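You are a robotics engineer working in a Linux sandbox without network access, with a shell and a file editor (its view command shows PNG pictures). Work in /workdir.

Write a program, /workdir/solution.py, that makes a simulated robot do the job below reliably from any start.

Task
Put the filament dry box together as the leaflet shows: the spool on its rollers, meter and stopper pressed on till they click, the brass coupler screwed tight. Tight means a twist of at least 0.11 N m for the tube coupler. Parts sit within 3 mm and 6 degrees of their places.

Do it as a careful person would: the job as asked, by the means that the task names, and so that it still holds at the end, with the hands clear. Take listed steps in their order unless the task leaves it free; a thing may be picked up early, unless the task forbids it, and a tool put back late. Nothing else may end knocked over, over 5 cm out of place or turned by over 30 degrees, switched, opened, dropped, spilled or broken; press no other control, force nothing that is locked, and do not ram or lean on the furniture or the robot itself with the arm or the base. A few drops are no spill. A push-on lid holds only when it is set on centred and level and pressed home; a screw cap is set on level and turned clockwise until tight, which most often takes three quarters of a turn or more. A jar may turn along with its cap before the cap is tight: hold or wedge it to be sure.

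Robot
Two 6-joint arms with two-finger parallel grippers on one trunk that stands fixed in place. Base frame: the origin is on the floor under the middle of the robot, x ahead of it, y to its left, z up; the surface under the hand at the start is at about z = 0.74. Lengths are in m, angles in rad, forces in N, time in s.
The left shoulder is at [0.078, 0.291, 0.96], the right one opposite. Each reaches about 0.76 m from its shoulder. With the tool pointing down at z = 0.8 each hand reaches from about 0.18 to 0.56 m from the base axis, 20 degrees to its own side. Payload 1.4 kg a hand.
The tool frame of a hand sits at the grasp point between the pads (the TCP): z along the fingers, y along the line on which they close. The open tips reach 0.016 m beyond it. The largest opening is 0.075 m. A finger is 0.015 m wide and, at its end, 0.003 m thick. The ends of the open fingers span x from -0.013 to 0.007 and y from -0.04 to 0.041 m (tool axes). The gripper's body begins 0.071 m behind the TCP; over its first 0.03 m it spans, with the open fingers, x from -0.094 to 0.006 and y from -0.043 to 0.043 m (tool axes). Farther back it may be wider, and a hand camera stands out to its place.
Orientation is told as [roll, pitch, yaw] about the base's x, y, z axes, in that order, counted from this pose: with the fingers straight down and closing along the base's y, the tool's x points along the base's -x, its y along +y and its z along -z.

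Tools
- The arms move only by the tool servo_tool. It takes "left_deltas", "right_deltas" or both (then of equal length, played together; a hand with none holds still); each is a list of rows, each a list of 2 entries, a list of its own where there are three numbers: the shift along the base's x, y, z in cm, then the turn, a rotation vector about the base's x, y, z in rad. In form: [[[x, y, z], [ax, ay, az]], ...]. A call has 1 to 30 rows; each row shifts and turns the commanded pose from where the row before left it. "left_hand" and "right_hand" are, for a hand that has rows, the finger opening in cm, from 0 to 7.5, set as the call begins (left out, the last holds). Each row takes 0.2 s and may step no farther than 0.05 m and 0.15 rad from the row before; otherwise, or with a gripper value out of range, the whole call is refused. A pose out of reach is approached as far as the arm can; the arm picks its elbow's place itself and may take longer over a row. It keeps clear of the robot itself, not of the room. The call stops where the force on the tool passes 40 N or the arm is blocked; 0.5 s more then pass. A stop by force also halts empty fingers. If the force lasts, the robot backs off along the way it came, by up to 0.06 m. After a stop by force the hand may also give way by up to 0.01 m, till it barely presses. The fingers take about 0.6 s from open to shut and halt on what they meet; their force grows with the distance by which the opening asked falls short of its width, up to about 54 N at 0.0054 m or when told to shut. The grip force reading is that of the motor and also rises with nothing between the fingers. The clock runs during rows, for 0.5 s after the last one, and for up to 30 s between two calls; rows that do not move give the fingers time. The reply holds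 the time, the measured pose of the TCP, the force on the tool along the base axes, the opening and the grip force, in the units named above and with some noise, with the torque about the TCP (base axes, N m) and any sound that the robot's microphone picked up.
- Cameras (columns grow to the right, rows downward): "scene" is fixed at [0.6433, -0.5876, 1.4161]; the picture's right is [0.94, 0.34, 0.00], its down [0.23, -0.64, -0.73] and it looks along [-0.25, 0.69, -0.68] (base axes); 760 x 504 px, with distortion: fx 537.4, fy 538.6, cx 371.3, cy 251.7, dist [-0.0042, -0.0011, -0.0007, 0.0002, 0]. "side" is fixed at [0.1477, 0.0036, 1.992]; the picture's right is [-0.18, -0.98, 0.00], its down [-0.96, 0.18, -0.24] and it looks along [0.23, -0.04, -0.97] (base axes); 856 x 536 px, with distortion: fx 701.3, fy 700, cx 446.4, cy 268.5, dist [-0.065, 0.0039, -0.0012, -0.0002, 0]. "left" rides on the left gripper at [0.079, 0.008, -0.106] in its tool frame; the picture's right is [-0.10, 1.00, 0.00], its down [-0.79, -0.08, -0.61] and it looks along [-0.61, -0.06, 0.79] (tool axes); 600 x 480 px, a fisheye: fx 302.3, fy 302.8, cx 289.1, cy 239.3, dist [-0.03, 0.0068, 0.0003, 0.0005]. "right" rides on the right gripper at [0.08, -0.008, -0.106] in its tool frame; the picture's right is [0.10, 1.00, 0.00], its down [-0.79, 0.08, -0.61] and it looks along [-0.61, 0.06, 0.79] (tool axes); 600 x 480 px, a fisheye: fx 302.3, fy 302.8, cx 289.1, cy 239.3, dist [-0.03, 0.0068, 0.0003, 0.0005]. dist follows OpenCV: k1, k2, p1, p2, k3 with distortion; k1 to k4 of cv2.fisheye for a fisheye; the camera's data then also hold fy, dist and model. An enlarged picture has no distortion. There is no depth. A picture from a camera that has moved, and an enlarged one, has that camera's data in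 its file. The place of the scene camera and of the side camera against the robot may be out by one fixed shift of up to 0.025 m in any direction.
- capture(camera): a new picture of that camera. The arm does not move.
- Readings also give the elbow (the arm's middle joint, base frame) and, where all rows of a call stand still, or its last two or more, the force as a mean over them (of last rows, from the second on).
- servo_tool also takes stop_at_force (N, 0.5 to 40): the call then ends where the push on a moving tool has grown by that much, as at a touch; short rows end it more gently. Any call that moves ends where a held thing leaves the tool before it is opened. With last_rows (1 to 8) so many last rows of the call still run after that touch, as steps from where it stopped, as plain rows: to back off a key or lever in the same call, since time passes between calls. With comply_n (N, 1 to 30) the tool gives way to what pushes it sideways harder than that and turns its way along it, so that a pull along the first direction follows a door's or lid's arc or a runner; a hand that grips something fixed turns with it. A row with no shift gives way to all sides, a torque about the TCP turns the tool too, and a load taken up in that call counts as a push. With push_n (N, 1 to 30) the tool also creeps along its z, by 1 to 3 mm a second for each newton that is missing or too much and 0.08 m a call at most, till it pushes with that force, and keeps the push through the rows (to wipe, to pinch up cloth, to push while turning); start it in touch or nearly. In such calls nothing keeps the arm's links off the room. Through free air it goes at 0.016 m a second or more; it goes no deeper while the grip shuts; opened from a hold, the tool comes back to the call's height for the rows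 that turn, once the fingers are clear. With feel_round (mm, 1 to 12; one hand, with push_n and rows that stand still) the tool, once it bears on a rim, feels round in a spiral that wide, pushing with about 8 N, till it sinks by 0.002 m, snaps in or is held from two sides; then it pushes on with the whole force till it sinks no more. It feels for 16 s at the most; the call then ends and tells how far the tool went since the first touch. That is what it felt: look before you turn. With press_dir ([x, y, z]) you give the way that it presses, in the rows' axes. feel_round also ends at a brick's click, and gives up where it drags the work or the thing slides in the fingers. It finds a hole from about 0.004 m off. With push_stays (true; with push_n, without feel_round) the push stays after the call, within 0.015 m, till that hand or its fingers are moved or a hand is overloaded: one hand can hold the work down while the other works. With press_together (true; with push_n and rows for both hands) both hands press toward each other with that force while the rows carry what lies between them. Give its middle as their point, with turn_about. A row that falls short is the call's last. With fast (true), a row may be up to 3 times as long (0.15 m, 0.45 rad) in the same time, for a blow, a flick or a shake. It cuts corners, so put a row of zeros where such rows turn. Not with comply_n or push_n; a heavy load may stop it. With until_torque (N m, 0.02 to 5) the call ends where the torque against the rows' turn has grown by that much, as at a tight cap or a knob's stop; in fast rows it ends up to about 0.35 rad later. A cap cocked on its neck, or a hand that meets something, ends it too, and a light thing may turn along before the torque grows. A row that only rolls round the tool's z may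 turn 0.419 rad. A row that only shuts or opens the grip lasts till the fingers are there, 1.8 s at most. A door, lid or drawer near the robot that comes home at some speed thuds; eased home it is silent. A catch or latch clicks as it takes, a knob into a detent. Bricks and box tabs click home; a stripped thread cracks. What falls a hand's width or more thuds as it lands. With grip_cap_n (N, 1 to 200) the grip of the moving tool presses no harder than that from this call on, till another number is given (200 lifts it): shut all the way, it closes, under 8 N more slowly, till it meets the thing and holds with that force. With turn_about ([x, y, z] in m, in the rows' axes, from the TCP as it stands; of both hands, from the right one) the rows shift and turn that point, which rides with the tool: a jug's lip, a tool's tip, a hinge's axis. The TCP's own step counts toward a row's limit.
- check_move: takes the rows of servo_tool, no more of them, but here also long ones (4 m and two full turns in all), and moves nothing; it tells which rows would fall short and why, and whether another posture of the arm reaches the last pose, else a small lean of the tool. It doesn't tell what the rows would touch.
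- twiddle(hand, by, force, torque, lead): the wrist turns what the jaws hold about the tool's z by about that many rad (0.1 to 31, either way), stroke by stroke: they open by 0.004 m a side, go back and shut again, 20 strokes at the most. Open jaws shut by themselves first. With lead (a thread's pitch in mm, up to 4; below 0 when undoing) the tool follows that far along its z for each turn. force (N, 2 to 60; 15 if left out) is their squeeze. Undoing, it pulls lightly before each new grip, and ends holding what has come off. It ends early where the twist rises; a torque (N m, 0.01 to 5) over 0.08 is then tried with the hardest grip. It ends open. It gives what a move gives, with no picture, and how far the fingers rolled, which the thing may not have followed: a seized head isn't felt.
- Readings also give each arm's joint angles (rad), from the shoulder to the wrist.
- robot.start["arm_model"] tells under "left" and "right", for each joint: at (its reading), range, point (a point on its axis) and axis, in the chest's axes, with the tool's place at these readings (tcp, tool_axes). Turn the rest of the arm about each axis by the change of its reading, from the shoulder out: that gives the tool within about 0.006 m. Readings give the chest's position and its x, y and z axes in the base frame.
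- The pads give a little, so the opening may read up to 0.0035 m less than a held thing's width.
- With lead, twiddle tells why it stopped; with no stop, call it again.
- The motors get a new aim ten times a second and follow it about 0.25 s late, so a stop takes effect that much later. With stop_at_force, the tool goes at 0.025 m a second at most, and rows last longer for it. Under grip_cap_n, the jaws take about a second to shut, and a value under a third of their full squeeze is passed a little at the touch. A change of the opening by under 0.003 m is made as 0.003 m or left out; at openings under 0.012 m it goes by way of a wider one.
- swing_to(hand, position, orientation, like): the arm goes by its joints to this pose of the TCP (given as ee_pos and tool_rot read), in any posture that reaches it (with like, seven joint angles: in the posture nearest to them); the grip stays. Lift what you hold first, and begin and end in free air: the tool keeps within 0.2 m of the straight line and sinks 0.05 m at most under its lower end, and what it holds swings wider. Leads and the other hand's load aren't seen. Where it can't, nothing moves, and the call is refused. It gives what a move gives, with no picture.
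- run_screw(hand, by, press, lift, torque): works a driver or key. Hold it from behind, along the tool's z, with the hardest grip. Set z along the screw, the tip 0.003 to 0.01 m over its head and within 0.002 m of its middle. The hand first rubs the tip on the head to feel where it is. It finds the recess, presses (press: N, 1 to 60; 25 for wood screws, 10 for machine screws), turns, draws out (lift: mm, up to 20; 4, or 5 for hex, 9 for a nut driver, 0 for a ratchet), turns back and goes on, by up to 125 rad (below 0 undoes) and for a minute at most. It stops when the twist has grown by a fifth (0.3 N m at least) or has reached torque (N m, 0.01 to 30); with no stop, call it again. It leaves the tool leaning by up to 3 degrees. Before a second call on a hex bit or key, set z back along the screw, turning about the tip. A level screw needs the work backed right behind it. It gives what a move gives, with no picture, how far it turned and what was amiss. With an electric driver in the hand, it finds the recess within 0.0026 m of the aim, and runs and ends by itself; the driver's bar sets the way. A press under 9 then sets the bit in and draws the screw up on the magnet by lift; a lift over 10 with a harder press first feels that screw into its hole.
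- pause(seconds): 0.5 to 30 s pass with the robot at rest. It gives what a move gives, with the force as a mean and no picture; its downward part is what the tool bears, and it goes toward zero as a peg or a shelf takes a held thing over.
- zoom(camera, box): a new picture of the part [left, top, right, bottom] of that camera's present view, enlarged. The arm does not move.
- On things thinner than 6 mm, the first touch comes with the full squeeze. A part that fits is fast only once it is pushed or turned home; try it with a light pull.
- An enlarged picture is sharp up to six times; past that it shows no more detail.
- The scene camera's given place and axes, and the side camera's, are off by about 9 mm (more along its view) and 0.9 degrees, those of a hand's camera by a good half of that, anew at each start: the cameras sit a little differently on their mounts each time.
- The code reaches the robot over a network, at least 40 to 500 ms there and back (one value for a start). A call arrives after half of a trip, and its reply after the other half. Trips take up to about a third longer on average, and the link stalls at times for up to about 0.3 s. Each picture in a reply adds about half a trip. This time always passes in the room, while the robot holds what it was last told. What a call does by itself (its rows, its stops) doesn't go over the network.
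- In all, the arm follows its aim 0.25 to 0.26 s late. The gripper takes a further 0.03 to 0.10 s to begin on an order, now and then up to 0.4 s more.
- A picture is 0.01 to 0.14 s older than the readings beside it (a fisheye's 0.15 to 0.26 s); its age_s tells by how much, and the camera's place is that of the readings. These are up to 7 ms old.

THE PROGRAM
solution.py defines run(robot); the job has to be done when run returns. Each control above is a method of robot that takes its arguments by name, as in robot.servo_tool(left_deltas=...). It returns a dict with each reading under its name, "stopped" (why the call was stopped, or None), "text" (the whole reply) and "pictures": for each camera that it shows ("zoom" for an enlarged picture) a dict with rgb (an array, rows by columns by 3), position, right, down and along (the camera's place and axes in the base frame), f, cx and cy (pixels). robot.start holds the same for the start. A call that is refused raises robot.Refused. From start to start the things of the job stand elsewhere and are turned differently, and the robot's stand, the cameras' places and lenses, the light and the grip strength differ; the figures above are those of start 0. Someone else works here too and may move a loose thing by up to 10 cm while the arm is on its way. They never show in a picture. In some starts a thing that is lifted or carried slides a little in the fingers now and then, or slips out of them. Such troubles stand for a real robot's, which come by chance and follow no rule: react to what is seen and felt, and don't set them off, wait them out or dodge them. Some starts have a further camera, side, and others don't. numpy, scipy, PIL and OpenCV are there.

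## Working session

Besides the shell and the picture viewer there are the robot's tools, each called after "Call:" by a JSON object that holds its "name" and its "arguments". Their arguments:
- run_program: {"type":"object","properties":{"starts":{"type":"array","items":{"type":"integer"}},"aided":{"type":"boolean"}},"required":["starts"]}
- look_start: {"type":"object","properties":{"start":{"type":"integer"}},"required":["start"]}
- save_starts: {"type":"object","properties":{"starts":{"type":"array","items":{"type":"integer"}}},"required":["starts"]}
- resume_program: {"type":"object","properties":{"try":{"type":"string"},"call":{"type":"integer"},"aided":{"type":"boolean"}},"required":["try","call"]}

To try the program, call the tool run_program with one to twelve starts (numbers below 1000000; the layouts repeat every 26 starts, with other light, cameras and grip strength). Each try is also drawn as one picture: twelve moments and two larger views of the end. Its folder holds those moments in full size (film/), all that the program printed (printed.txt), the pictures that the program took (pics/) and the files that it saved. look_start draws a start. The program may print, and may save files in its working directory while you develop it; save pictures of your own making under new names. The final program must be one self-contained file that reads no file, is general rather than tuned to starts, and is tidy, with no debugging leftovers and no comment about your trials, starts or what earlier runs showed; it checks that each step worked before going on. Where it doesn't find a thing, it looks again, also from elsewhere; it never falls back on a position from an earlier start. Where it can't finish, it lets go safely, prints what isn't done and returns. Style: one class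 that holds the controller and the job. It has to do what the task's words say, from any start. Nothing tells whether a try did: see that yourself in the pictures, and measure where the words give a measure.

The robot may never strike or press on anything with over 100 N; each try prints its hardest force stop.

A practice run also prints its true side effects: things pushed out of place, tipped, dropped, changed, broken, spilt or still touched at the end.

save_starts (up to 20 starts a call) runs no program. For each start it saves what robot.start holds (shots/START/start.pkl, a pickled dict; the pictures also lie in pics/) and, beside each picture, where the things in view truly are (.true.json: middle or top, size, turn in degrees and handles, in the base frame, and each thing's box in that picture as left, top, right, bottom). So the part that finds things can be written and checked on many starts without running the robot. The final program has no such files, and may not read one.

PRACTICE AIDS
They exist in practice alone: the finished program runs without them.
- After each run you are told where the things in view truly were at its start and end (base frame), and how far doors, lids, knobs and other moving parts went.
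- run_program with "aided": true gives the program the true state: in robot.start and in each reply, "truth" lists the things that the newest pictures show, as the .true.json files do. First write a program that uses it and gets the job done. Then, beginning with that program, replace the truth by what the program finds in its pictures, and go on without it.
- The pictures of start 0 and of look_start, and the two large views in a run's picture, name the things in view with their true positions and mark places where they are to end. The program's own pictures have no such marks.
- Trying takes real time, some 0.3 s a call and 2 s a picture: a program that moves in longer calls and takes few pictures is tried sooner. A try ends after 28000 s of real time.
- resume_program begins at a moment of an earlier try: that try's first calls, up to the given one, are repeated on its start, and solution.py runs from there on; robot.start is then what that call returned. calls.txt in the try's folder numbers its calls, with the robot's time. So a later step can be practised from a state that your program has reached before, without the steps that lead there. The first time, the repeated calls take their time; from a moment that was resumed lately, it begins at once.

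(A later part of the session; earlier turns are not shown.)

```bash
cd /workdir; cat src/i_hands.py
```

```text
    # ------------------------------------------------------------ choosing a grasp

    def effort(self, arm, tools, openings, solids, rise, margin=0.06):
        """Cost of each tool pose for coming in along the fingers and for lifting from there; inf where it can't be.

        Postures like those in which something has gone wrong cost more.
        """
        stops = [tools, tools @ shift(-Z * 0.02), tools @ shift(-Z * STANDOFF), shift(Z * rise / 2) @ tools, shift(Z * rise) @ tools]
        joints = joints_for(arm, np.array(stops))
        rooms, gap = joint_room(joints), np.full(len(tools), -1.0)
        for opening in np.unique(openings):
            chosen = (rooms.min(0) > margin) & (openings == opening) & (tools[:, 2, 2] < 0.1)
            if chosen.any():
                gaps = arm_clearance(arm, joints[:, chosen].reshape(-1, 6), hand_balls(opening), solids)
                gap[chosen] = gaps.reshape(len(stops), -1).min(0)
        cost = np.full(len(tools), np.inf)
        good = gap > (margin - 0.06) / 15
        eyes, spots = (stops[2][good] @ arm.mount)[:, :3, 3], tools[good, :3, 3]
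        blind = 0.8 * ~in_sight(eyes, spots + Z * 0.015, solids) + 3 * ~in_sight(eyes, spots - Z * 0.02, BODY)
        tilt = np.arccos(np.clip(-tools[good, 2, 2], -1, 1))
        cost[good] = (tilt ** 2 + 10 * np.maximum(tilt - 0.88, 0) + 2 * tools[good, 2, 1] ** 2 + blind
                      + 4 * np.maximum(0.25 - rooms[0, good], 0) + 5 * np.maximum(0.16 - rooms.min(0)[good], 0)
                      + 120 * np.maximum(0.006 - gap[good], 0) + np.maximum(1.2 - joints[0, good, 2], 0)
                      + sum(np.exp(-length((joints[0, good] - mishap) / 0.4) ** 2) for mishap in arm.mishaps))
        return cost

    def best_turns(self, arm, thing, frames, grips, stage, solids, margin=0.06):
        """For each grip, the least cost of having a part so in one of some frames, and the pose that has it.

        stage is "take", "seat" or "screw". Screwing costs less where the hand can turn on for long.
        """
        poses = np.concatenate([frame @ thing.kind.turns for frame in frames])
        tools = poses[None] @ grips.tools[:, None]
        openings = np.minimum(grips.widths + SPARE / (2 if stage == "seat" else 1), OPEN)
        rise = {"seat": thing.kind.looks[0], "screw": 0.005}.get(stage, max(LIFT, self.depth_in_seat(thing, frames[0])))
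        costs = self.effort(arm, tools.reshape(-1, 4, 4), np.repeat(openings, len(poses)), solids, rise, margin)
        costs = costs.reshape(tools.shape[:2])
        if stage == "screw":
            steps = np.cumprod([np.isfinite(np.roll(costs, k, 1)) for k in range(1, STROKE + 1)], 0).sum(0)
            costs = np.where(steps > 1, costs + STROKE / np.maximum(steps, 1), np.inf)
        return costs.min(1), poses[costs.argmin(1)]

    def depth_in_seat(self, thing, frame):
        """How far a part in some pose has to go up to be clear of its seat."""
        offsets = [(frame - seat)[:3, 3] for seat in self.free_seats(thing)[1]]
        return max([0] + [thing.kind.looks[0] - offset[2] for offset in offsets if length(offset[:2]) < 0.04 and offset[2] > -0.03])

    def access(self, thing, frames, stage):
        """For each arm and each grip of a part, the cost of having it so in one of some frames, and the best pose."""
        both = [self.best_turns(arm, thing, frames, thing.kind.grips, stage, self.obstacles(thing)) for arm in self.arms]
        return Record(costs=np.array([costs for costs, _ in both]) + thing.kind.grips.costs / 2, poses=[poses for _, poses in both])

    def grounded(self, thing, frame=None):
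        """A thing's pose, or another one for it, raised if it would reach into what it lies on."""
        frame = thing.pose if frame is None else frame
        corners = carry(frame, thing.kind.shape.corners)
        return shift(Z * np.clip(np.max(np.where(self.on_board(corners), BOARD, TABLE) - corners[:, 2]), 0, 0.008)) @ frame

    def on_board(self, points, border=0.002):
        return (np.abs(carry(inverse(self.board.pose), points)[..., :2]) < self.board.kind.solids[0].half[:2] - border).all(-1)

    def joined(self, thing, taking, setting, carrier):
        """The cheapest way to take a part and to set it down with one grip."""
        costs = taking.costs + setting.costs
        arm, k = np.unravel_index(costs.argmin(), costs.shape)
        return Record(thing=thing, arm=self.arms[arm], cost=costs[arm, k], width=thing.kind.grips.widths[k], carrier=carrier,
                      grip=inverse(self.grounded(thing)) @ taking.poses[arm][k] @ thing.kind.grips.tools[k],
                      seat=inverse(carrier.pose) @ setting.poses[arm][k])

    def places_aside(self, thing, *avoided, targets=HANDY):
        """Poses in which a part can stand on bare places of the board, near some targets but away from some things.

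        Where any place will do, it may also stay the way that it lies, and its ends may hang over the board's edge.
        """
        spots = carry(self.board.pose, block(np.arange(-0.27, 0.28, 0.015), np.arange(-0.135, 0.14, 0.015), (0.006,)))
        solids = self.obstacles(thing)[len(FURNITURE) + len(self.unseen) + 1:] + BODY
        apart = np.min([length(spots - other.pose[:3, 3]) for other in (self.things["base"], *avoided)], 0)
        places, rests, face = [], thing.kind.stands, np.abs(thing.pose[2, :3]).argmax()
        if targets is ALL_OVER and abs(thing.pose[2, face]) > np.cos(25 * DEG):
            down = swing(thing.pose[:3, face] * np.sign(thing.pose[2, face]), Z) if face < 2 else np.eye(3)
            rests = rests + yawed(45, 360, pose(down @ thing.pose[:3, :3]))
        for rest in rests:
            middle = carry(rest, thing.kind.shape.centre)
            rest = shift(-np.r_[middle[:2], carry(rest, thing.kind.shape.corners)[:, 2].min()]) @ rest
            centres, radii = carry(rest, thing.kind.balls[:, :3]), thing.kind.balls[:, 3]
            outline, low = spots[:, None] + centres * [1, 1, 0] + Z * 0.008, centres[:, 2] - radii < 0.01
            low &= length(centres[:, :2]) < (0.04 if targets is ALL_OVER else 1)
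            room = np.min([(distance_to(solid, outline) - radii).min(1) for solid in solids], 0)
            usable = (room > 0.015) & self.on_board(outline[:, low], radii[low, None] + 0.004).all(1)
            for target in targets:
                merit = np.minimum(room, 0.06) + 0.5 * np.minimum(apart, 0.17) - 0.1 * len(targets) * length(spots[:, :2] - target)
                place = shift(spots[np.where(usable, merit, -9).argmax()]) @ rest
                if usable.any() and not any(np.allclose(place, other, atol=0.04) for other in places):
                    places.append(place)
        return places

    def handy_seats(self, thing):
        """The free seats of a part; the hood's only the way round in which the coupler will be easy enough to turn."""
        seats, coupler, costs = self.free_seats(thing)[1], self.things["coupler"], []
        if thing.name != "hood":
            return seats
        for seat in seats:
            with self.supposing({"hood": seat}):
                costs.append(self.access(coupler, self.free_seats(coupler)[1], "screw").costs.min())
        return [seat for seat, cost in zip(seats, costs) if cost <= max(min(costs) + 0.2, HARD_TO_TURN)]

    def own_move(self, thing, targets=HANDY):
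        """The cheapest way to start a part toward its seat: straight there, or to a place where it can be grasped anew."""
        carrier = self.free_seats(thing)[0]
        taking, seating = self.access(thing, [self.grounded(thing)], "take"), self.access(thing, self.handy_seats(thing), "seat")
        plans = [self.joined(thing, taking, seating, carrier)]
        if plans[0].cost > 1.5 * DETOUR and np.isfinite(taking.costs.min() + seating.costs.min()):
            stages = [self.access(thing, [place], "take") for place in self.places_aside(thing, targets=targets)
                      if length(between(place, thing.pose) * np.repeat([1, 0.1], 3)) > 0.03]
            onward = [(stage.costs + seating.costs).min() + DETOUR for stage in stages]
            for stage, cost in zip(stages, onward):
                plans.append(self.joined(thing, taking, stage, self.board))
                plans[-1].cost += min(cost, *((stage.costs + other.costs).min() + DETOUR + rest for other, rest in zip(stages, onward)))
        return cheapest(plans)

    @contextlib.contextmanager
    def supposing(self, poses):
        """Plan as if some things had other poses, given by their names."""
        real = {name: self.things[name].pose for name in poses}
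        for name in poses:
            self.things[name].pose = poses[name]
        try:
            yield
        finally:
            for name in poses:
                self.things[name].pose = real[name]

    def cost_if(self, thing, poses):
        with self.supposing(poses):
            return self.own_move(thing).cost

    def making_way(self, other, thing, poses):
        """The move of a loose part to the place where it best lets a part be fitted, with some poses supposed by then."""
        taking = self.access(other, [self.grounded(other)], "take")
        places = self.places_aside(other, thing, other) if np.isfinite(taking.costs.min()) else []
        plans = sorted((self.joined(other, taking, self.access(other, [place], "take"), self.board) for place in places),
                       key=lambda plan: plan.cost)[:8]
        for plan in plans:
            if np.isfinite(plan.cost):
                plan.cost += self.cost_if(thing, {**poses, other.name: self.board.pose @ plan.seat})
        return cheapest(plans)

    def clearing(self, thing):
        """A move that takes one of one or two loose parts out of the way of another."""
        ends = [frame[:2, 3] for frame in (thing.pose, *self.free_seats(thing)[1])]
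        near = [other for other in self.things.values() if other is not thing and other.kind.name in SEATS and other.carrier is None
                and length(ends - other.pose[:2, 3]).min() < 0.15 + other.kind.size / 2]
        for count in (1, 2):
            plans = []
            for group in itertools.combinations(near, count):
                gone = {other.name: shift(-Z) @ other.pose for other in group}
                if np.isfinite(self.cost_if(thing, gone)):
                    plans += [self.making_way(other, thing, gone) for other in group]
            if np.isfinite(cheapest(plans).cost):
                break
        return cheapest(plans)

    def fetching(self):
        """A move that takes a small part out from behind the base, if the finished box would be badly in its way."""
        finished = {name: self.free_seats(self.things[name])[1][0] for name in PARTS if name not in FASTENED}
        hood_seats = self.handy_seats(self.things["hood"])
        for thing in (self.things[name] for name in FASTENED):
            later = min(self.cost_if(thing, {**finished, "hood": seat}) for seat in hood_seats)
            if later > DETOUR:
                plan = self.making_way(thing, thing, finished)
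                if plan.cost + DETOUR / 2 < later:
                    return plan
        return cheapest([])

    def plan(self, thing):
        """The next move that brings a part nearer to being home."""
        if thing.carrier:
            gripping = self.access(thing, [thing.pose], "screw")
            ways = [lambda: self.joined(thing, gripping, gripping, thing.carrier)]
        else:
            ways = [self.fetching] * (thing.name not in FASTENED)
            ways += [lambda: self.own_move(thing), lambda: self.clearing(thing), lambda: self.own_move(thing, ALL_OVER)]
        for way in ways:
            plan = way()
            if np.isfinite(plan.cost):
                return plan
        raise self.missing(thing, "can't be grasped as it seems to lie")

    # ------------------------------------------------------------ taking and setting down

    def grasp(self, plan):
        """Shut the fingers on a part as planned."""
        arm, thing = plan.arm, plan.thing
        self.choose(arm)
        self.travel(arm, joints_for(arm, self.grounded(thing) @ plan.grip @ shift(-Z * STANDOFF)), min(plan.width + SPARE, OPEN))
        if not self.examine(arm, thing):
            raise Trouble(f"the {thing.name} lies otherwise than it seemed")
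        arm.engaged = True
        self.glide(arm, thing.pose @ plan.grip @ shift(-Z * 0.022))
        self.settle(arm, thing.pose @ plan.grip @ shift(-Z * 0.022), within=(2 * MM, 4 * MM, 0.04), tries=3)
        self.glide(arm, thing.pose @ plan.grip, 0.006, fine=True)
        self.refit(thing, self.close_up(arm, thing), (0.0015, 0.03))
        self.settle(arm, thing.pose @ plan.grip, within=(1.8 * MM, 1.5 * MM, 0.05), tries=5)
        self.clasp(arm, thing, plan.width, plan.grip)

    def lift(self, arm):
        depth = self.depth_in_seat(arm.held, arm.held.pose)
        self.back_off(arm, Z * (depth if depth > 0.005 else LIFT))
        arm.engaged = False
        self.check_hold(arm)

    def clasp(self, arm, thing, width, grip):
        """Shut the fingers on a part: the pads centre it and turn it square to their faces."""
        self.grip(arm, 0, grip_cap_n=thing.kind.squeeze)
        if abs(arm.opening - width + MM) > 4 * MM:
            raise self.missing(thing, "was missed by the fingers")
        seen, planned = inverse(true_tool(arm)) @ thing.pose, inverse(grip)
        square = pose(swing(seen[:3, :3] @ planned[1, :3], Y)) @ shift(-PAD) @ seen
        arm.held, arm.width, arm.load, arm.origin = thing, arm.opening, thing.kind.weight, true_tool(arm)
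        arm.grasp = shift(PAD + Y * (planned[1, 3] - square[1, 3])) @ square

    def check_hold(self, arm):
        """See how the part sits in the fingers now: it can slide between the pads and swivel on them, a heavy one far."""
        thing = arm.held
        view = self.close_up(arm, thing)
        tool = true_tool(arm, view.joints)
        for swivel in (0, *FAR_SWIVELS * (thing.kind.weight > 1)):
            grasp, lever = shift(PAD) @ spin(Y * swivel) @ shift(-PAD) @ arm.grasp, np.eye(6)
            lever[:3, 3:] = np.cross(np.eye(3), grasp[:3, 3] - PAD).T
            motions = (np.kron(np.eye(2), tool[:3, :3]) @ lever)[:, [0, 2, 1, 3, 4, 5]]
            slides = np.r_[np.outer([0, 0.005, 0.01, 0.015], -motions[2, :2]), 0.004 * ring(6)]
            steps = np.c_[slides, [0] * 4 + [0.15, -0.15] * 3] @ motions[:, [0, 1, 4]].T
            found = self.best_fit(thing, view, tool @ grasp, motions * [0.0015, 0.0015, 0.0005, 0.01, 0.03, 0.015],
                                  motions * [0.003, 0.003, 0.0005, 0.015, 0.1, 0.02], steps, 3, PLAIN)
            if found.support >= (1.5 * SURE if swivel else SURE):
                arm.grasp, thing.pose = inverse(tool) @ found.pose, found.pose
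                return

    def pose_for(self, arm, frames, stage):
        """Of some frames and their like, the one that the held part can best be brought to; aside it may be askew."""
        for swivel in [0] * bool(frames) + [-ASKEW, ASKEW] * (bool(frames) and stage == "take"):
            tool = inverse(arm.grasp) @ shift(PAD) @ spin(Y * swivel) @ shift(-PAD)
            held = Record(tools=tool[None], widths=np.array([arm.width]))
            costs, poses = self.best_turns(arm, arm.held, frames, held, stage, self.obstacles(), 0.012)
            if np.isfinite(costs[0]):
                return self.grounded(arm.held, poses[0] @ tool @ arm.grasp)
        raise NoWay(f"the {arm.held.name} can't be set down from this grasp")

    @staticmethod
    def over(arm, frame, height):
        """The tool's pose that holds its part at a height over a frame."""
        return shift(Z * height) @ frame @ inverse(arm.grasp)

    def compare(self, arm, carrier, seat):
        """Look at the held part and at its seat."""
        self.check_hold(arm)
        view = self.look_at(arm, (carrier.pose @ seat)[:3, 3], 0.05 + arm.held.kind.size / 3)
        if not self.track(carrier, view) and not arm.engaged:
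            raise self.missing(carrier)

    @staticmethod
    def foot_of(arm):
        """The middle of the held part's lowest level, in the tool frame."""
        thing = arm.held
        middle = carry(thing.pose, thing.kind.shape.centre)
        return carry(inverse(true_tool(arm)), np.r_[middle[:2], carry(thing.pose, thing.kind.shape.corners)[:, 2].min()])

    def height_over(self, arm, frame):
        return arm.held.pose[2, 3] - frame[2, 3]

    def dip(self, arm, carrier, seat):
        """Line the held part up just over its seat's rim till the pictures show it so, and take it just under the rim.

        That last move is made by the shoulder alone, which keeps it on course.
        """
        rim = arm.held.kind.rim
        for tolerance in np.array([0.7, 0.9, 0.9, 1.1, 1.3, 1.5]) * MM:
            self.compare(arm, carrier, seat)
            foot = self.foot_of(arm)
            fall = tool_slopes(arm, arm.joints, carry(true_tool(arm), foot))[:3, 1]
            hover = shift(fall / fall[2] * HOVER) @ self.over(arm, carrier.pose @ seat, rim)
            if not self.settle(arm, hover, foot, (tolerance, 2.5 * MM, 0.04), 5, fall):
                break
        step = (rim - 0.003 - self.height_over(arm, carrier.pose @ seat)) / fall[2]
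        self.drive(arm, arm.joints + np.outer([0.5, 1], np.eye(6)[1] * step), fine=True, free=False)

    def lower(self, arm, frame, beyond=0.004):
        """Let the held part down toward a frame in short steps, till it is there or bears on something."""
        withheld = 0
        while withheld < np.clip(self.height_over(arm, frame), 0.003, 0.006):
            before = self.height_over(arm, frame)
            step = min(0.006, before + beyond)
            if step < 0.003:
                break
            with contextlib.suppress(NoWay):
                self.glide(arm, self.over(arm, frame, before - step), 0.0031, fine=True, free=False)
            withheld = max(0, withheld + 0.8 * step - before + self.height_over(arm, frame))

    def bear_down(self, arm):
        """Press straight down with the fingertips, harder and harder, till something snaps in."""
        start, lead = true_tool(arm), np.zeros(6)
        for force in PRESSING:
            if "snap" in self.heard:
                break
            sunk = (carry(true_tool(arm), TIPS) - carry(start, TIPS)) * Z
            joints = joints_for(arm, shift(sunk) @ start)
            lead = lead + 0.5 * (joints - arm.joints)
            goal = joints + lead + self.give(arm, joints, TIPS, -Z * force)
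            with contextlib.suppress(Bump):
                self.send(arm, [*strides(arm.command, goal, 0.002 * force), goal, goal])

    def release(self, arm, spare=SPARE / 2):
        """Let go without a jolt, and draw the hand back."""
        arm.load = 0.0
        self.relax(arm)
        arm.held, arm.engaged = None, False
        self.grip(arm, arm.opening + spare)
        self.back_off(arm, -true_tool(arm)[:3, 2] * STANDOFF)

    def back_off(self, arm, step):
        """Shift the tool by as much of a step as the arm can."""
        for share in (1, 0.75, 0.5, 0.25):
            with contextlib.suppress(NoWay):
                return self.glide(arm, shift(step * share) @ true_tool(arm), 0.006)

    def put_aside(self, arm, place):
        """Stand the held part on a place."""
        thing = arm.held
        self.travel(arm, joints_for(arm, self.over(arm, place, max(LIFT, self.depth_in_seat(thing, place)))))
        self.check_hold(arm)
        self.glide(arm, self.over(arm, place, 0.008), 0.006)
        self.lower(arm, place, 0.01)
        self.release(arm, SPARE)
        self.examine(arm, thing)
```

```bash
cd /workdir; cat src/j_job.py
```

```text
    # ------------------------------------------------------------ the job

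    def free_seats(self, thing):
        """The part's carrier, and the poses of those seats on it that no other part has taken."""
        name, seats = SEATS[thing.kind.name]
        carrier = self.things[name]
        taken = [other.pose[:3, 3] for other in self.things.values() if other.kind is thing.kind and other.carrier and other is not thing]
        return carrier, [seat for seat in carrier.pose @ seats if all(length(seat[:3, 3] - place) > 0.02 for place in taken)]

    def misfit(self, thing):
        """How far a part is from the nearest of its free seats: aside, up or down, and turned."""
        poses = np.concatenate([seat @ thing.kind.turns for seat in self.free_seats(thing)[1]])
        centre = thing.kind.shape.centre
        offsets = carry_each(poses, centre[None])[:, 0] - carry(thing.pose, centre)
        angles = length(turn_of(poses @ inverse(thing.pose)))
        if len(thing.kind.turns) >= len(ROUND):
            angles = np.arccos(np.clip(poses[:, :3, 2] @ thing.pose[:3, 2], -1, 1))
        misfits = np.c_[length(offsets[:, :2]), np.abs(offsets[:, 2]), angles]
        return misfits[(misfits / thing.kind.leeway).max(1).argmin()]

    def is_seated(self, thing):
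        """Whether a part seems to be in a seat; one that was so before is given more leeway."""
        return (self.misfit(thing) < thing.kind.leeway * (2 if thing.carrier else 1)).all()

    def judge(self, arm, thing):
        """From a picture of a part and its carrier together: "seated", "amiss" or "unseen"."""
        carrier, view = self.free_seats(thing)[0], self.close_up(arm, thing, 0.045)
        self.track(carrier, view)
        if not self.refit(thing, view):
            return "unseen"
        if thing.name == "hood":
            self.orient(thing, [view])
        if not self.is_seated(thing):
            return "amiss"
        thing.carrier = carrier
        return "seated"

    def inspect(self, parts):
        """Judge some parts from above, from a second place those that don't seem seated, and note what is to be done.

        Where a bound part seems amiss, it is the carrier that is looked for anew.
        """
        carrier, verdicts = self.free_seats(parts[-1])[0], {}
        model = carrier.kind.shape
        outline = carry(carrier.pose, block(*np.c_[model.low, model.high][:2], (model.high[2],)))
        for arm in self.nearest_first(carrier.pose):
            tops = [[*thing.pose[:2, 3], carry(thing.pose, thing.kind.shape.corners)[:, 2].max() + 0.005] for thing in parts]
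            with contextlib.suppress(NoWay):
                self.choose(arm)
                self.vantage(arm, np.r_[tops, outline], np.ones(len(parts) + len(outline)), (0.2, 0.33))
                if self.track(carrier, self.close_up(arm, carrier)):
                    verdicts.update({thing.name: self.judge(arm, thing) for thing in parts})
            parts = [thing for thing in parts if verdicts.get(thing.name) != "seated"]
            if not parts:
                return
        for thing in parts:
            if verdicts.get(thing.name) == "unseen":
                self.lost.append(thing)
            elif not verdicts or is_bound(thing):
                self.lost.append(carrier)
            else:
                unseat(thing)

    def leave(self, arm, thing):
        """Take the hand off a part in its seat, and see how it lies."""
        self.release(arm)
        if self.judge(arm, thing) != "seated":
            self.inspect([thing])

    def insert(self, arm, carrier, seat):
        """Put the held part into its seat."""
        thing, kind = arm.held, arm.held.kind
        seat = inverse(carrier.pose) @ self.pose_for(arm, [carrier.pose @ seat], "seat")
        self.travel(arm, joints_for(arm, self.over(arm, carrier.pose @ seat, kind.looks[0])))
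        for height in kind.looks[1:]:
            self.compare(arm, carrier, seat)
            arm.engaged = True
            self.glide(arm, self.over(arm, carrier.pose @ seat, height), 0.007)
        aim = seat
        for misses in range(5):
            self.dip(arm, carrier, aim)
            self.lower(arm, carrier.pose @ aim)
            self.compare(arm, carrier, seat)
            if self.entered(thing):
                return
            if misses:
                aim = inverse(carrier.pose) @ shift(self.error_of_sight(arm, carrier.pose @ seat)) @ carrier.pose @ seat
            self.glide(arm, self.over(arm, carrier.pose @ aim, kind.looks[-1] + 0.003), 0.006)
        raise self.missing(carrier, f"doesn't take the {thing.name}")

    def error_of_sight(self, arm, seat):
        """How far along the line of sight a part is misjudged that rests on its seat's rim, by the height that it seems to have."""
        ray = unit(arm.held.pose[:3, 3] - (true_tool(arm) @ arm.mount)[:3, 3])
        return ray * np.clip((self.height_over(arm, seat) - arm.held.kind.rim) * ray[2] / (ray[2] ** 2 + 0.05), -3.5 * MM, 3.5 * MM)

    def entered(self, thing):
        """Whether a held part is so far in its seat that it can't miss it."""
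        return (self.misfit(thing) < np.maximum(thing.kind.leeway, [5 * MM, min(0.6 * thing.kind.rim, 6.5 * MM), 10 * DEG])).all()

    def best_poke(self, thing):
        """The arm and the pose of the shut hand, from a part's top, in which pressing on it bends the arm least."""
        tools, options = shift(top_of(thing)) @ POKES, []
        for arm in self.arms:
            costs = self.effort(arm, tools, np.zeros(len(tools)), self.obstacles(thing), 0.005)
            for k in np.flatnonzero(np.isfinite(costs)):
                joints = joints_for(arm, tools[k])
                aim = joints + self.give(arm, joints, TIPS, -Z * PRESSING[-1])
                cost = costs[k] + 40 * length(between(tools[k], true_tool(arm, aim))[:3]) + 20 * max(0, 0.05 - joint_room(aim))
                options.append(Record(arm=arm, poke=POKES[k], cost=cost))
        if not options:
            raise NoWay(f"no hand gets at the {thing.name} to press it")
        return cheapest(options)

    def press(self, thing):
        """Press a seated part home with the shut fingertips."""
        best = self.best_poke(thing)
        arm = best.arm
        self.choose(arm)
        self.travel(arm, joints_for(arm, shift(top_of(thing)) @ best.poke @ shift(-Z * STANDOFF)), 0)
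        if self.judge(arm, thing) != "seated":
            return self.inspect([thing])
        arm.engaged, touch = True, shift(top_of(thing)) @ best.poke
        self.glide(arm, shift(Z * 0.007) @ touch, 0.008)
        self.settle(arm, shift(Z * 0.006) @ touch, TIPS, (1.2 * MM, 2.5 * MM, 0.05), 4)
        self.glide(arm, shift(-Z * 0.002) @ touch, 0.003, fine=True, free=False)
        self.bear_down(arm)
        thing.fast = "snap" in self.heard
        arm.mishaps += [arm.joints] * (not thing.fast)
        self.leave(arm, thing)

    def stroke(self, arm):
        """The tool's poses, step by step, that turn the held coupler clockwise as far as there is room, also to draw back."""
        axis = shift(arm.held.pose[:3, 3])
        tools = axis @ spins(Z, -np.arange(0, 4, SCREW_STEP)) @ inverse(axis) @ true_tool(arm)
        path, drawn_back = joints_for(arm, np.array([tools, tools @ shift(-Z * 0.8 * STANDOFF)]))
        free = np.minimum(joint_room(path), joint_room(drawn_back))[1:] > 0.02
        free &= np.abs(np.diff(path, axis=0)).max(1) < 2.5 * SCREW_STEP
        free[free] = arm_clearance(arm, path[1:][free], hand_balls(arm.width + SPARE / 2), self.obstacles()) > -0.003
        return tools[1:1 + np.append(free, False).argmin()]

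    def screw(self, arm):
        """Turn the held coupler, bearing on it lightly, till it resists or the wrist is at its end; returns whether it is tight.

        It goes step by step where the twist is not known to be low, so that the box isn't turned along.
        An arm can bind in a long stroke, so the coupler counts as tight only if it resists a fresh grip at once.
        """
        thing, arm.load, twists = arm.held, -BEARING, []
        self.grip(arm, 0, grip_cap_n=HARD)
        tools, done, sunk = self.stroke(arm), 0, 0.0
        while done < len(tools):
            before, steps = true_tool(arm), 1 if done < 4 or max(twists[-2:]) > RISING else 5
            sunk = min(sunk, before[2, 3] - tools[0, 2, 3])
            path = joints_for(arm, shift(Z * sunk) @ tools[done:done + steps])
            if joint_room(path).min() < 0:
                break
            self.drive(arm, path, free=False)
            done += steps
            thing.turned -= between(before, true_tool(arm))[5] / (2 * np.pi)
            twists.append(arm.torque[2])
            if any(len(twists) >= running and min(twists[-running:]) > twist for twist, running in RESISTING):
                return done <= AT_ONCE
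        return False

    def advance(self, thing):
        """Make the next move toward a part's being home."""
        if thing.carrier and thing.name in PRESSED:
            return self.press(thing)
        if thing.name in SMALL and abs(thing.pose[2, 2]) < 0.7:
            self.study(thing)
        plan, self.heard = self.plan(thing), ""
        arm = plan.arm
        self.grasp(plan)
        if plan.carrier is self.board:
            self.lift(arm)
            return self.put_aside(arm, self.pose_for(arm, [self.board.pose @ plan.seat], "take"))
        if thing.carrier is None:
            self.lift(arm)
            self.insert(arm, plan.carrier, plan.seat)
        if thing.name == "coupler":
            thing.carrier = plan.carrier
            thing.fast = self.screw(arm)
        self.leave(arm, thing)
        if thing.turned > MOST_TURNS and not thing.fast:
            unseat(thing)

    def free_hands(self):
        """Let go of a part that is in its seat; put any other aside, or else back where it was taken."""
        for arm in self.arms:
            thing = arm.held
            if thing is None:
                if arm.engaged:
                    self.release(arm)
            elif thing.carrier or self.entered(thing):
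                self.leave(arm, thing)
            else:
                if arm.engaged:
                    self.lift(arm)
                with contextlib.suppress(NoWay):
                    self.put_aside(arm, self.pose_for(arm, self.places_aside(thing), "take"))
                if arm.held is not None:
                    self.put_aside(arm, self.grounded(thing, arm.origin @ arm.grasp))

    def clear_up(self):
        """Get the hands free and find what is lost."""
        self.free_hands()
        for name in dict.fromkeys(thing.name for thing in self.lost):
            thing = self.things[name]
            self.find(thing)
            self.lost = [other for other in self.lost if other is not thing]
            if name in PARTS and (self.misfit(thing)[:2] < 0.015).all():
                self.inspect([thing])
            else:
                unseat(thing)

    @contextlib.contextmanager
    def trying(self):
        """Go on after a trouble or a reckoning that has no result, and remember the postures in which the hands had it."""
        try:
            yield
        except (Trouble, ValueError) as trouble:
            print(f"Trying again: {trouble}.")
            for arm in self.arms:
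                arm.mishaps += [arm.joints] * arm.engaged

    def install(self, thing):
        """Work on a part till it is home; a stroke that gets the coupler on doesn't count as an attempt."""
        attempts = 0
        while self.lost or not is_home(thing):
            if attempts == ATTEMPTS:
                raise Trouble(f"the {thing.name} could not be fitted")
            turned = thing.turned
            with self.trying():
                self.clear_up()
                if not self.lost and not is_home(thing):
                    self.advance(thing)
            attempts += thing.turned < turned + 0.04

    def assemble(self):
        """Find the kit and take the leaflet's steps in their order, checking the parts of each before they are covered."""
        for _ in range(3):
            with self.trying():
                self.free_hands()
                self.survey()
                break
        else:
            raise Trouble("the kit was not found")
        for names in STEPS:
            parts = [self.things[name] for name in names]
            for _ in range(4):
                for thing in parts:
                    self.install(thing)
                with self.trying():
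                    self.free_hands()
                    self.inspect(parts)
                    if not self.lost and all(map(is_home, parts)):
                        break
            else:
                raise Trouble("a part doesn't stay in its seat")

    def withdraw(self):
        """Leave nothing in the hands, and take them clear."""
        with contextlib.suppress(Trouble):
            self.free_hands()
        for arm in self.arms:
            with contextlib.suppress(Trouble):
                if arm.held is not None:
                    self.lower(arm, shift(Z * (TABLE - arm.held.pose[2, 3])) @ arm.held.pose)
                    self.release(arm)
            with contextlib.suppress(Trouble):
                self.park(arm)

    def run(self):
        try:
            self.assemble()
        except Trouble as trouble:
            print(f"Giving up: {trouble}.")
        self.withdraw()
        undone = [name for name in PARTS if name not in self.things or not is_home(self.things[name])]
        print("Not done: " + ", ".join(undone) + "." if undone else "The dry box is put together.")


def run(robot):
    DryBoxJob(robot).run()
```

```bash
cd /workdir; cat src/g_control.py
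```

```text
# ---------------------------------------------------------------- the robot and its job

OPEN = 0.075
STRIDE = np.array([0.07, 0.07, 0.08, 0.1, 0.1, 0.13])      # joint travel in one row
PADDING = 0.015                                            # clearance kept on the way
STANDOFF = 0.045                                           # from here the fingers come straight in on a part
LIFT = 0.03                                                # a part is raised this far before it is carried off
SPARE = 0.02                                               # the fingers open this much wider than a part
STROKE = 22                                                # steps of ten degrees in a full stroke of the wrist
ATTEMPTS = 10                                              # for each part
HARD_TO_TURN = 2.5                                         # cost of screwing that is worth turning the hood round for
DETOUR = 2.0                                               # cost of putting a part down on its way
LIKELY = 0.55                                              # least score of a thing that is searched for
OFF_LEVEL = 0.005                                          # how far a level thing may seem to lean
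ASTRAY = (0.019, 0.09)                                     # a hand that stays so far from its aim has met something
ASKEW = 8 * DEG                                            # a part that is put aside this much off its stand rights itself
FAR_SWIVELS = (0.35, -0.35, 0.7, -0.7, 1.05, -1.05)        # a part that isn't found in the fingers is looked for at these angles
HOVER = 0.003                                              # a part is last lined up this far over the rim of its seat
HANDY = list(itertools.product([0.36], (-0.15, 0, 0.15)))                      # near these places parts are put aside
ALL_OVER = list(itertools.product((0.28, 0.42), np.arange(-0.4, 0.3, 0.1)))    # and near these if that is of no use


class Trouble(Exception):
    """A step that can't be done as things stand."""


class Bump(Trouble):
    """A touch where none was expected."""


class NoWay(Trouble):
    """A place that an arm can't get to."""


def new_thing(name, frame):
    """carrier: the thing in whose seat it sits; fast: whether it is snapped or screwed home; turned: how far, so far."""
    return Record(name=name, kind=KINDS[name.split()[0]], pose=frame, carrier=None, fast=False, turned=0.0)


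def is_home(thing):
    return thing.carrier is not None and (thing.fast or thing.kind.name not in FASTENED)


def is_bound(thing):
    """Whether a part can't have shifted on its carrier."""
    return thing.fast or thing.turned > 0.3


def is_level(thing):
    return thing.name == "base" or thing.name == "hood" and thing.carrier is not None and thing.pose[2, 2] > np.cos(3 * DEG)


def unseat(thing):
    thing.carrier, thing.fast, thing.turned = None, False, 0.0


def top_of(thing):
    return carry(thing.pose, Z * thing.kind.shape.high[2])


def cheapest(plans):
    return min(plans, key=lambda plan: plan.cost, default=Record(cost=np.inf))


def rides_on(thing, carrier):
    return thing.carrier is not None and (thing.carrier is carrier or rides_on(thing.carrier, carrier))


class DryBoxJob:
    def __init__(self, robot):
        self.robot = robot
        self.random = np.random.default_rng(0)
        self.heard = ""
        self.arms = [self.new_arm(name, side) for name, side in (("left", 1), ("right", -1))]
        self.things, self.lost, self.board = {}, [], None
        self.unseen = UNSEEN
        self.sightings, self.views = [], []
        self.read(robot.start)

    # ------------------------------------------------------------ moving

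    def new_arm(self, name, side):
        start = self.robot.start
        points, picture = start["arm_model"][name]["point"], start["pictures"][name]
        foot = shift(np.add(start["chest position"], [*points[0][:2], points[1][2]]))
        tool = self.reported_tool(start, name)
        mount = inverse(tool) @ lens_pose(picture)
        return Record(name=name, side=side, foot=foot, errors=np.zeros(len(ERROR_SPREAD)), held=None,
                      command=solve_joints(inverse(foot) @ tool), play=FRICTION_LAG.copy(),
                      sense=np.zeros(6), load=0.0, engaged=False, adrift=False, mishaps=[],
                      lens={key: picture[key] for key in ("f", "fy", "cx", "cy", "dist", "model")},
                      size=np.array(picture["rgb"].shape[1::-1]), reported_mount=mount, mount=mount, tones=[])

    @staticmethod
    def reported_tool(reply, name):
        rotation = Rotation.from_euler("xyz", reply[name + "_tool_rot"]).as_matrix() @ np.diag([-1, 1, -1])
        return pose(rotation, reply[name + "_ee_pos"])

    def read(self, reply):
        self.reply = reply
        self.heard += reply.get("text", "")
        for arm in self.arms:
            arm.reading = solve_joints(inverse(arm.foot) @ self.reported_tool(reply, arm.name))
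            arm.joints = arm.reading - BACKLASH * np.tanh((arm.command - arm.reading) / 0.003)
            if arm.held is not None:
                arm.held.pose = true_tool(arm) @ arm.grasp
            arm.opening = reply[arm.name + "_opening"]
            arm.force = np.array(reply.get(arm.name + "_mean force", reply[arm.name + "_ft_force"]))
            arm.torque = np.array(reply[arm.name + "_wrist_torque"])

    def send(self, arm, commands, **options):
        """Play joint commands as rows of the servo."""
        rows, last = [], link_frames(arm.command)[-1]
        for command, tool in zip(commands, link_frames(np.array(commands))[-1]):
            step, last = between(last, tool), tool
            parts = int(max(length(step[:3]) / 0.048, length(step[3:]) / 0.145)) + 1
            rows += [(command, [list(step[:3] * 100 / parts), list(step[3:] / parts)])] * parts
        for k in range(0, len(rows), 30):
            try:
                reply = self.robot.servo_tool(**{arm.name + "_deltas": [row for _, row in rows[k:k + 30]]}, **options)
            except self.robot.Refused as refusal:
                raise NoWay(f"a move of the {arm.name} arm was refused ({refusal})") from refusal
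            arm.command = rows[k:k + 30][-1][0]
            self.read(reply)
            stopped = reply["stopped"] or ("out of reach" if "out of reach" in reply["text"] else "")
            if stopped:
                for each in self.arms:
                    each.adrift = True
                self.regain(arm)
            if arm.held is not None and arm.opening < arm.width - 4 * MM:
                thing, arm.held, arm.load = arm.held, None, 0.0
                raise self.missing(thing, "slipped out of the fingers")
            if stopped:
                arm.engaged = True
                raise Bump(f"the {arm.name} arm was stopped ({stopped})")

    def missing(self, thing, how="is not where it was"):
        """Note that a thing has to be looked for, after what it is bound to; returns the trouble to raise."""
        self.lost += [thing.carrier] * is_bound(thing) + [thing]
        return Trouble(f"the {thing.name} {how}")

    def regain(self, arm):
        """After a stop the servo's aim is unknown: set it anew to where the arm stands."""
        arm.command, arm.sense, arm.adrift = arm.reading, np.zeros(6), False
        with contextlib.suppress(self.robot.Refused):
            self.read(self.robot.swing_to(hand=arm.name, position=self.reply[arm.name + "_ee_pos"],
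                                          orientation=self.reply[arm.name + "_tool_rot"],
                                          like=self.reply[arm.name + "_joint angles"]))

    @staticmethod
    def give(arm, joints, point, force):
        """How far the joints' aim has to lead them for the tool to exert a force at a point of its frame."""
        return tool_slopes(arm, joints, carry(true_tool(arm, joints), point))[:3].T @ force / STIFFNESS

    def slack(self, arm, joints):
        """The lead of the joints' aim at which they bear the load and their friction is idle."""
        if arm.held is None:
            return np.zeros(6)
        return self.give(arm, joints, carry(arm.grasp, arm.held.kind.shape.centre), Z * arm.load)

    def drive(self, arm, path, fine=False, free=True, **options):
        """Take the links along a path of joint angles, leading each joint by its friction lag.

        On a fine move a joint that keeps its direction keeps its lag. In free air the lag that is left at the end
        refines what is known of the friction.
        """
        path = np.array(path)
        moving = np.abs(path - arm.joints).max(0) > (1e-4 if fine else 0.002)
        commands, before, lag, earlier = [arm.command], arm.joints, arm.command - arm.joints, arm.sense
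        for joints in path:
            arm.sense = np.where(moving & (np.abs(joints - before) > 1e-5), np.sign(joints - before), arm.sense)
            lead = np.where(fine & (arm.sense == earlier), lag, self.slack(arm, joints) + friction_lag(arm, joints))
            commands.append(np.where(moving, joints + lead, commands[-1]))
            before = joints
        self.send(arm, commands[1:] + commands[-1:] * 2, **options)
        astray, strain = (length(between(true_tool(arm), true_tool(arm, aim)).reshape(2, 3)) / ASTRAY
                          for aim in (before, arm.command - self.slack(arm, before)))
        if free and astray.max() > 1 and strain.max() > 0.7:
            self.regain(arm)
            arm.engaged = True
            raise Bump(f"the {arm.name} hand met something")
        if free and not fine:
            arm.play = arm.play + 0.2 * np.clip(before - arm.joints, -0.01, 0.01) * moving * arm.sense

    def glide(self, arm, goal, pace=0.012, **options):
        """Take the tool to a pose along a straight line, by so many metres a row."""
        start = true_tool(arm)
        step = between(start, goal)
        count = int(max(length(step[:3]), length(step[3:]) * 0.2) / pace) + 1
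        path = joints_for(arm, np.array([nudged(start, step * k / count) for k in range(count + 1)]))
        if joint_room(path[1:]).min() < np.clip(joint_room(path[0]), -0.02, 0.005):
            raise NoWay(f"the {arm.name} arm doesn't reach there")
        self.drive(arm, path[1:] - path[0] + arm.joints, **options)

    def settle(self, arm, goal, point=PAD, within=(0.7 * MM, 2 * MM, 0.03), tries=6, fall=Z):
        """Bring a point of the tool to its place at a goal, within a level, a vertical and an angular tolerance.

        The level error is what would be left at the goal's height, going there along fall. Every joint that moves
        adds scatter, the more if it turns back, so only those move that are worth it. Returns whether any did.
        """
        weigh = np.eye(6)
        weigh[:2, 2] = -fall[:2] / fall[2]
        weigh /= np.repeat(within, [2, 1, 3])[:, None]
        for done in range(tries):
            tool = true_tool(arm)
            error = weigh @ np.r_[carry(goal, point) - carry(tool, point), between(tool, goal)[3:]]
            slopes = weigh @ tool_slopes(arm, arm.joints, carry(tool, point))
            options = []
            for chosen in itertools.product((0, 1), repeat=6):
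                used = slopes * chosen
                step = np.linalg.solve(used.T @ used + np.eye(6) * 400, used.T @ error)
                scatter = np.where(step * arm.sense > 0, 0.0012, 0.0028) * length(used.T)
                options.append((length(np.r_[error - used @ step, scatter]), step))
            step = min(options, key=lambda option: option[0])[1]
            if length(error) < 1 or not step.any():
                return done > 0
            self.drive(arm, [arm.joints + step], fine=True)
        return True

    def relax(self, arm):
        """Take the strain out of an arm that touches something."""
        arm.sense = np.zeros(6)
        self.send(arm, [arm.joints + self.slack(arm, arm.joints)] * 2)

    def grip(self, arm, opening, **options):
        self.send(arm, [arm.command], **{arm.name + "_hand": min(opening, OPEN) * 100}, **options)

    def obstacles(self, *excepted):
        solids = FURNITURE + self.unseen + (placed(self.board.kind.solids, self.board.pose) if self.board else [])
        sought = self.lost[:1] if self.unseen else []
        for thing in self.things.values():
            if all(thing is not other for other in [*excepted, *sought, *(arm.held for arm in self.arms)]):
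                solids = solids + placed(thing.kind.solids, thing.pose)
        return solids

    def balls_of(self, arm, opening=None):
        """The hand and what it holds, as balls in the tool frame."""
        balls = hand_balls(arm.opening if opening is None else opening)
        if arm.held is None:
            return balls
        load = arm.held.kind.balls
        return np.r_[balls, np.c_[carry(arm.grasp, load[:, :3]), load[:, 3]]]

    def route(self, arm, goal, balls):
        """Joint waypoints of a short clear way to a goal; a part is carried low and level."""
        def clear(origins, targets):
            path = origins[:, None] + (targets - origins)[:, None] * np.linspace(0, 1, 15)[1:, None]
            gone = [np.abs(path - end).max(-1) for end in (start, goal)]
            needed = np.minimum(padding, np.minimum(ends[0] + 0.06 * gone[0], ends[1] + 0.06 * gone[1]) - MM)
            return (arm_clearance(arm, path.reshape(-1, 6), balls, solids).reshape(needed.shape) >= needed).all(1)

        def passable(way):
            marks = np.concatenate([way[:1]] + [strides(a, b, 0.5) for a, b in zip(way, way[1:])])
            return clear(marks[:-1], marks[1:]).all()

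        def cost(way):
            rows = (np.abs(np.diff(way, axis=0)) / STRIDE).max(1).sum() + len(way)
            if arm.held is None:
                return rows
            tools = true_tool(arm, np.r_[way, np.add(way[1:], way[:-1]) / 2])
            tilt = length(tools[:, None, 2, :3] - tools[[0, len(way) - 1], 2, :3]).min(1).max()
            return rows + 100 * tools[:, 2, 3].max() + 400 * arm.held.kind.size * tilt

        if joint_room(goal) < 0:
            raise NoWay(f"the {arm.name} arm doesn't reach there")
        solids, start = self.obstacles(), arm.joints
        ends = arm_clearance(arm, np.array([start, goal]), balls, solids)
        for padding in (PADDING, PADDING, 0.7 * PADDING, 0.7 * PADDING):
            if passable([start, goal]):
                return [goal]
            first, last = (self.raised_from(arm, end, balls, solids, clear) for end in (start, goal))
            ways = sorted([[start, a, goal] for a in (*first, *last)] + [[start, a, b, goal] for a in first for b in last], key=cost)
            for way in ways[:40] + ways[40::len(ways) // 120 + 1]:
                if passable(way):
                    return way[1:]
        raise NoWay(f"no clear way for the {arm.name} arm")

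    def raised_from(self, arm, end, balls, solids, clear):
        """Postures above a posture that can be reached from it in one clear move."""
        tool = true_tool(arm, end)
        heights = self.random.uniform(0.01, max(0.05, 1.12 - tool[2, 3]), 300)
        steps = self.random.normal(size=(300, 6)) * heights[:, None] * [0.35, 0.35, 0, 1, 1, 1] + heights[:, None] * np.r_[Z, 0, 0, 0]
        steps[::2, 3:5] *= 0.2
        joints = joints_for(arm, np.array([nudged(tool, step) for step in steps]))
        joints = joints[joint_room(joints) > 0.06][:80]
        joints = joints[arm_clearance(arm, joints, balls, solids) > PADDING][:30]
        return joints[clear(np.tile(end, (len(joints), 1)), joints)] if len(joints) else joints

    def travel(self, arm, goal, opening=None):
        """Go to a posture by a clear way, easing in and out of each leg."""
        if arm.adrift:
            self.regain(arm)
        way = [arm.joints] + self.route(arm, goal, self.balls_of(arm, max(arm.opening, opening or 0)))
        path = []
        for start, end in zip(way, way[1:]):
            count = int(1.3 * (np.abs(end - start) / STRIDE).max()) + 2
            shares = np.arange(1, count + 1) / count
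            path += list(start + (end - start) * (shares - 0.6 * np.sin(2 * np.pi * shares) / (2 * np.pi))[:, None])
        self.drive(arm, path, **({} if opening is None else {arm.name + "_hand": opening * 100}))

    def park(self, arm):
        tool = standing([0.25, 0.5 * arm.side, 0.985], arm.side * 45 * DEG) @ spin(Y * np.pi)
        goal = joints_for(arm, tool)
        if np.abs(goal - arm.joints).max() > 0.15:
            self.travel(arm, goal)

    def nearest_first(self, frame):
        return sorted(self.arms, key=lambda arm: -arm.side * frame[1, 3])

    def choose(self, arm):
        """Make room for one arm to work."""
        self.park(self.arms[arm is self.arms[0]])

    # ------------------------------------------------------------ looking

    def picture(self, arm, box=None):
        """A view from a hand's camera, whole or enlarged."""
        reply = self.robot.capture(camera=arm.name) if box is None else self.robot.zoom(camera=arm.name, box=box)
        picture = reply["pictures"][arm.name if box is None else "zoom"]
        tone = wood_tone(picture["rgb"]) if box is None or not arm.tones else None
        if tone is not None and self.board is None:
            arm.tones.append(tone)
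        lens = arm.lens if box is None else {key: picture[key] for key in ("f", "cx", "cy")}
        return self.posed(Record(rgb=picture["rgb"], lens=lens, arm=arm, joints=arm.joints, opening=arm.opening))

    @staticmethod
    def posed(view):
        """The view with its camera's pose and colour balance as they are known by now."""
        tool = true_tool(view.arm, view.joints)
        view.pose, view.blurs, view.open = tool @ view.arm.mount, {}, None
        view.blockers = [(fingers_shape(round(view.opening, 3)), tool), (PALM, tool), (STAND, np.eye(4))]
        view.tone = np.median(view.arm.tones or [np.full(3, 5.1)], 0).astype(np.float32)
        return view

    def look_at(self, arm, point, radius):
        """An enlarged view of the ball around a point."""
        local = carry(inverse(true_tool(arm) @ arm.mount), point)
        half = np.clip(arm.lens["f"] * np.arcsin(min(1, radius / length(local))), 50, 200)
        middle = np.clip(project(arm.lens, local), half, arm.size - half)
        return self.picture(arm, [int(value) for value in np.r_[middle - half, middle + half]])

    def sight_fingers(self, arm, views):
        """Find how the camera really sits on the hand from pictures of the open fingers; returns how well they show it."""
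        for view in views:
            view.pose, view.blockers = arm.reported_mount, [(PALM, np.eye(4))]
        starts = block((-6, 0, 6), (-6, 0, 6), (-12, 0, 12)) * MM @ arm.reported_mount[:3, :3].T
        found = max((fit(fingers_shape(OPEN), shift(start), views, [0.006] * 6, (8, 5, 3, 2, 1, 0.7), 300, np.eye(4))
                     for start in starts), key=lambda each: each.support)
        found = fit(fingers_shape(OPEN), found.pose, views, [0.006] * 6, (2, 1, 0.7), prior=np.eye(4))
        arm.mount = inverse(found.pose) @ arm.reported_mount
        return found.support
```

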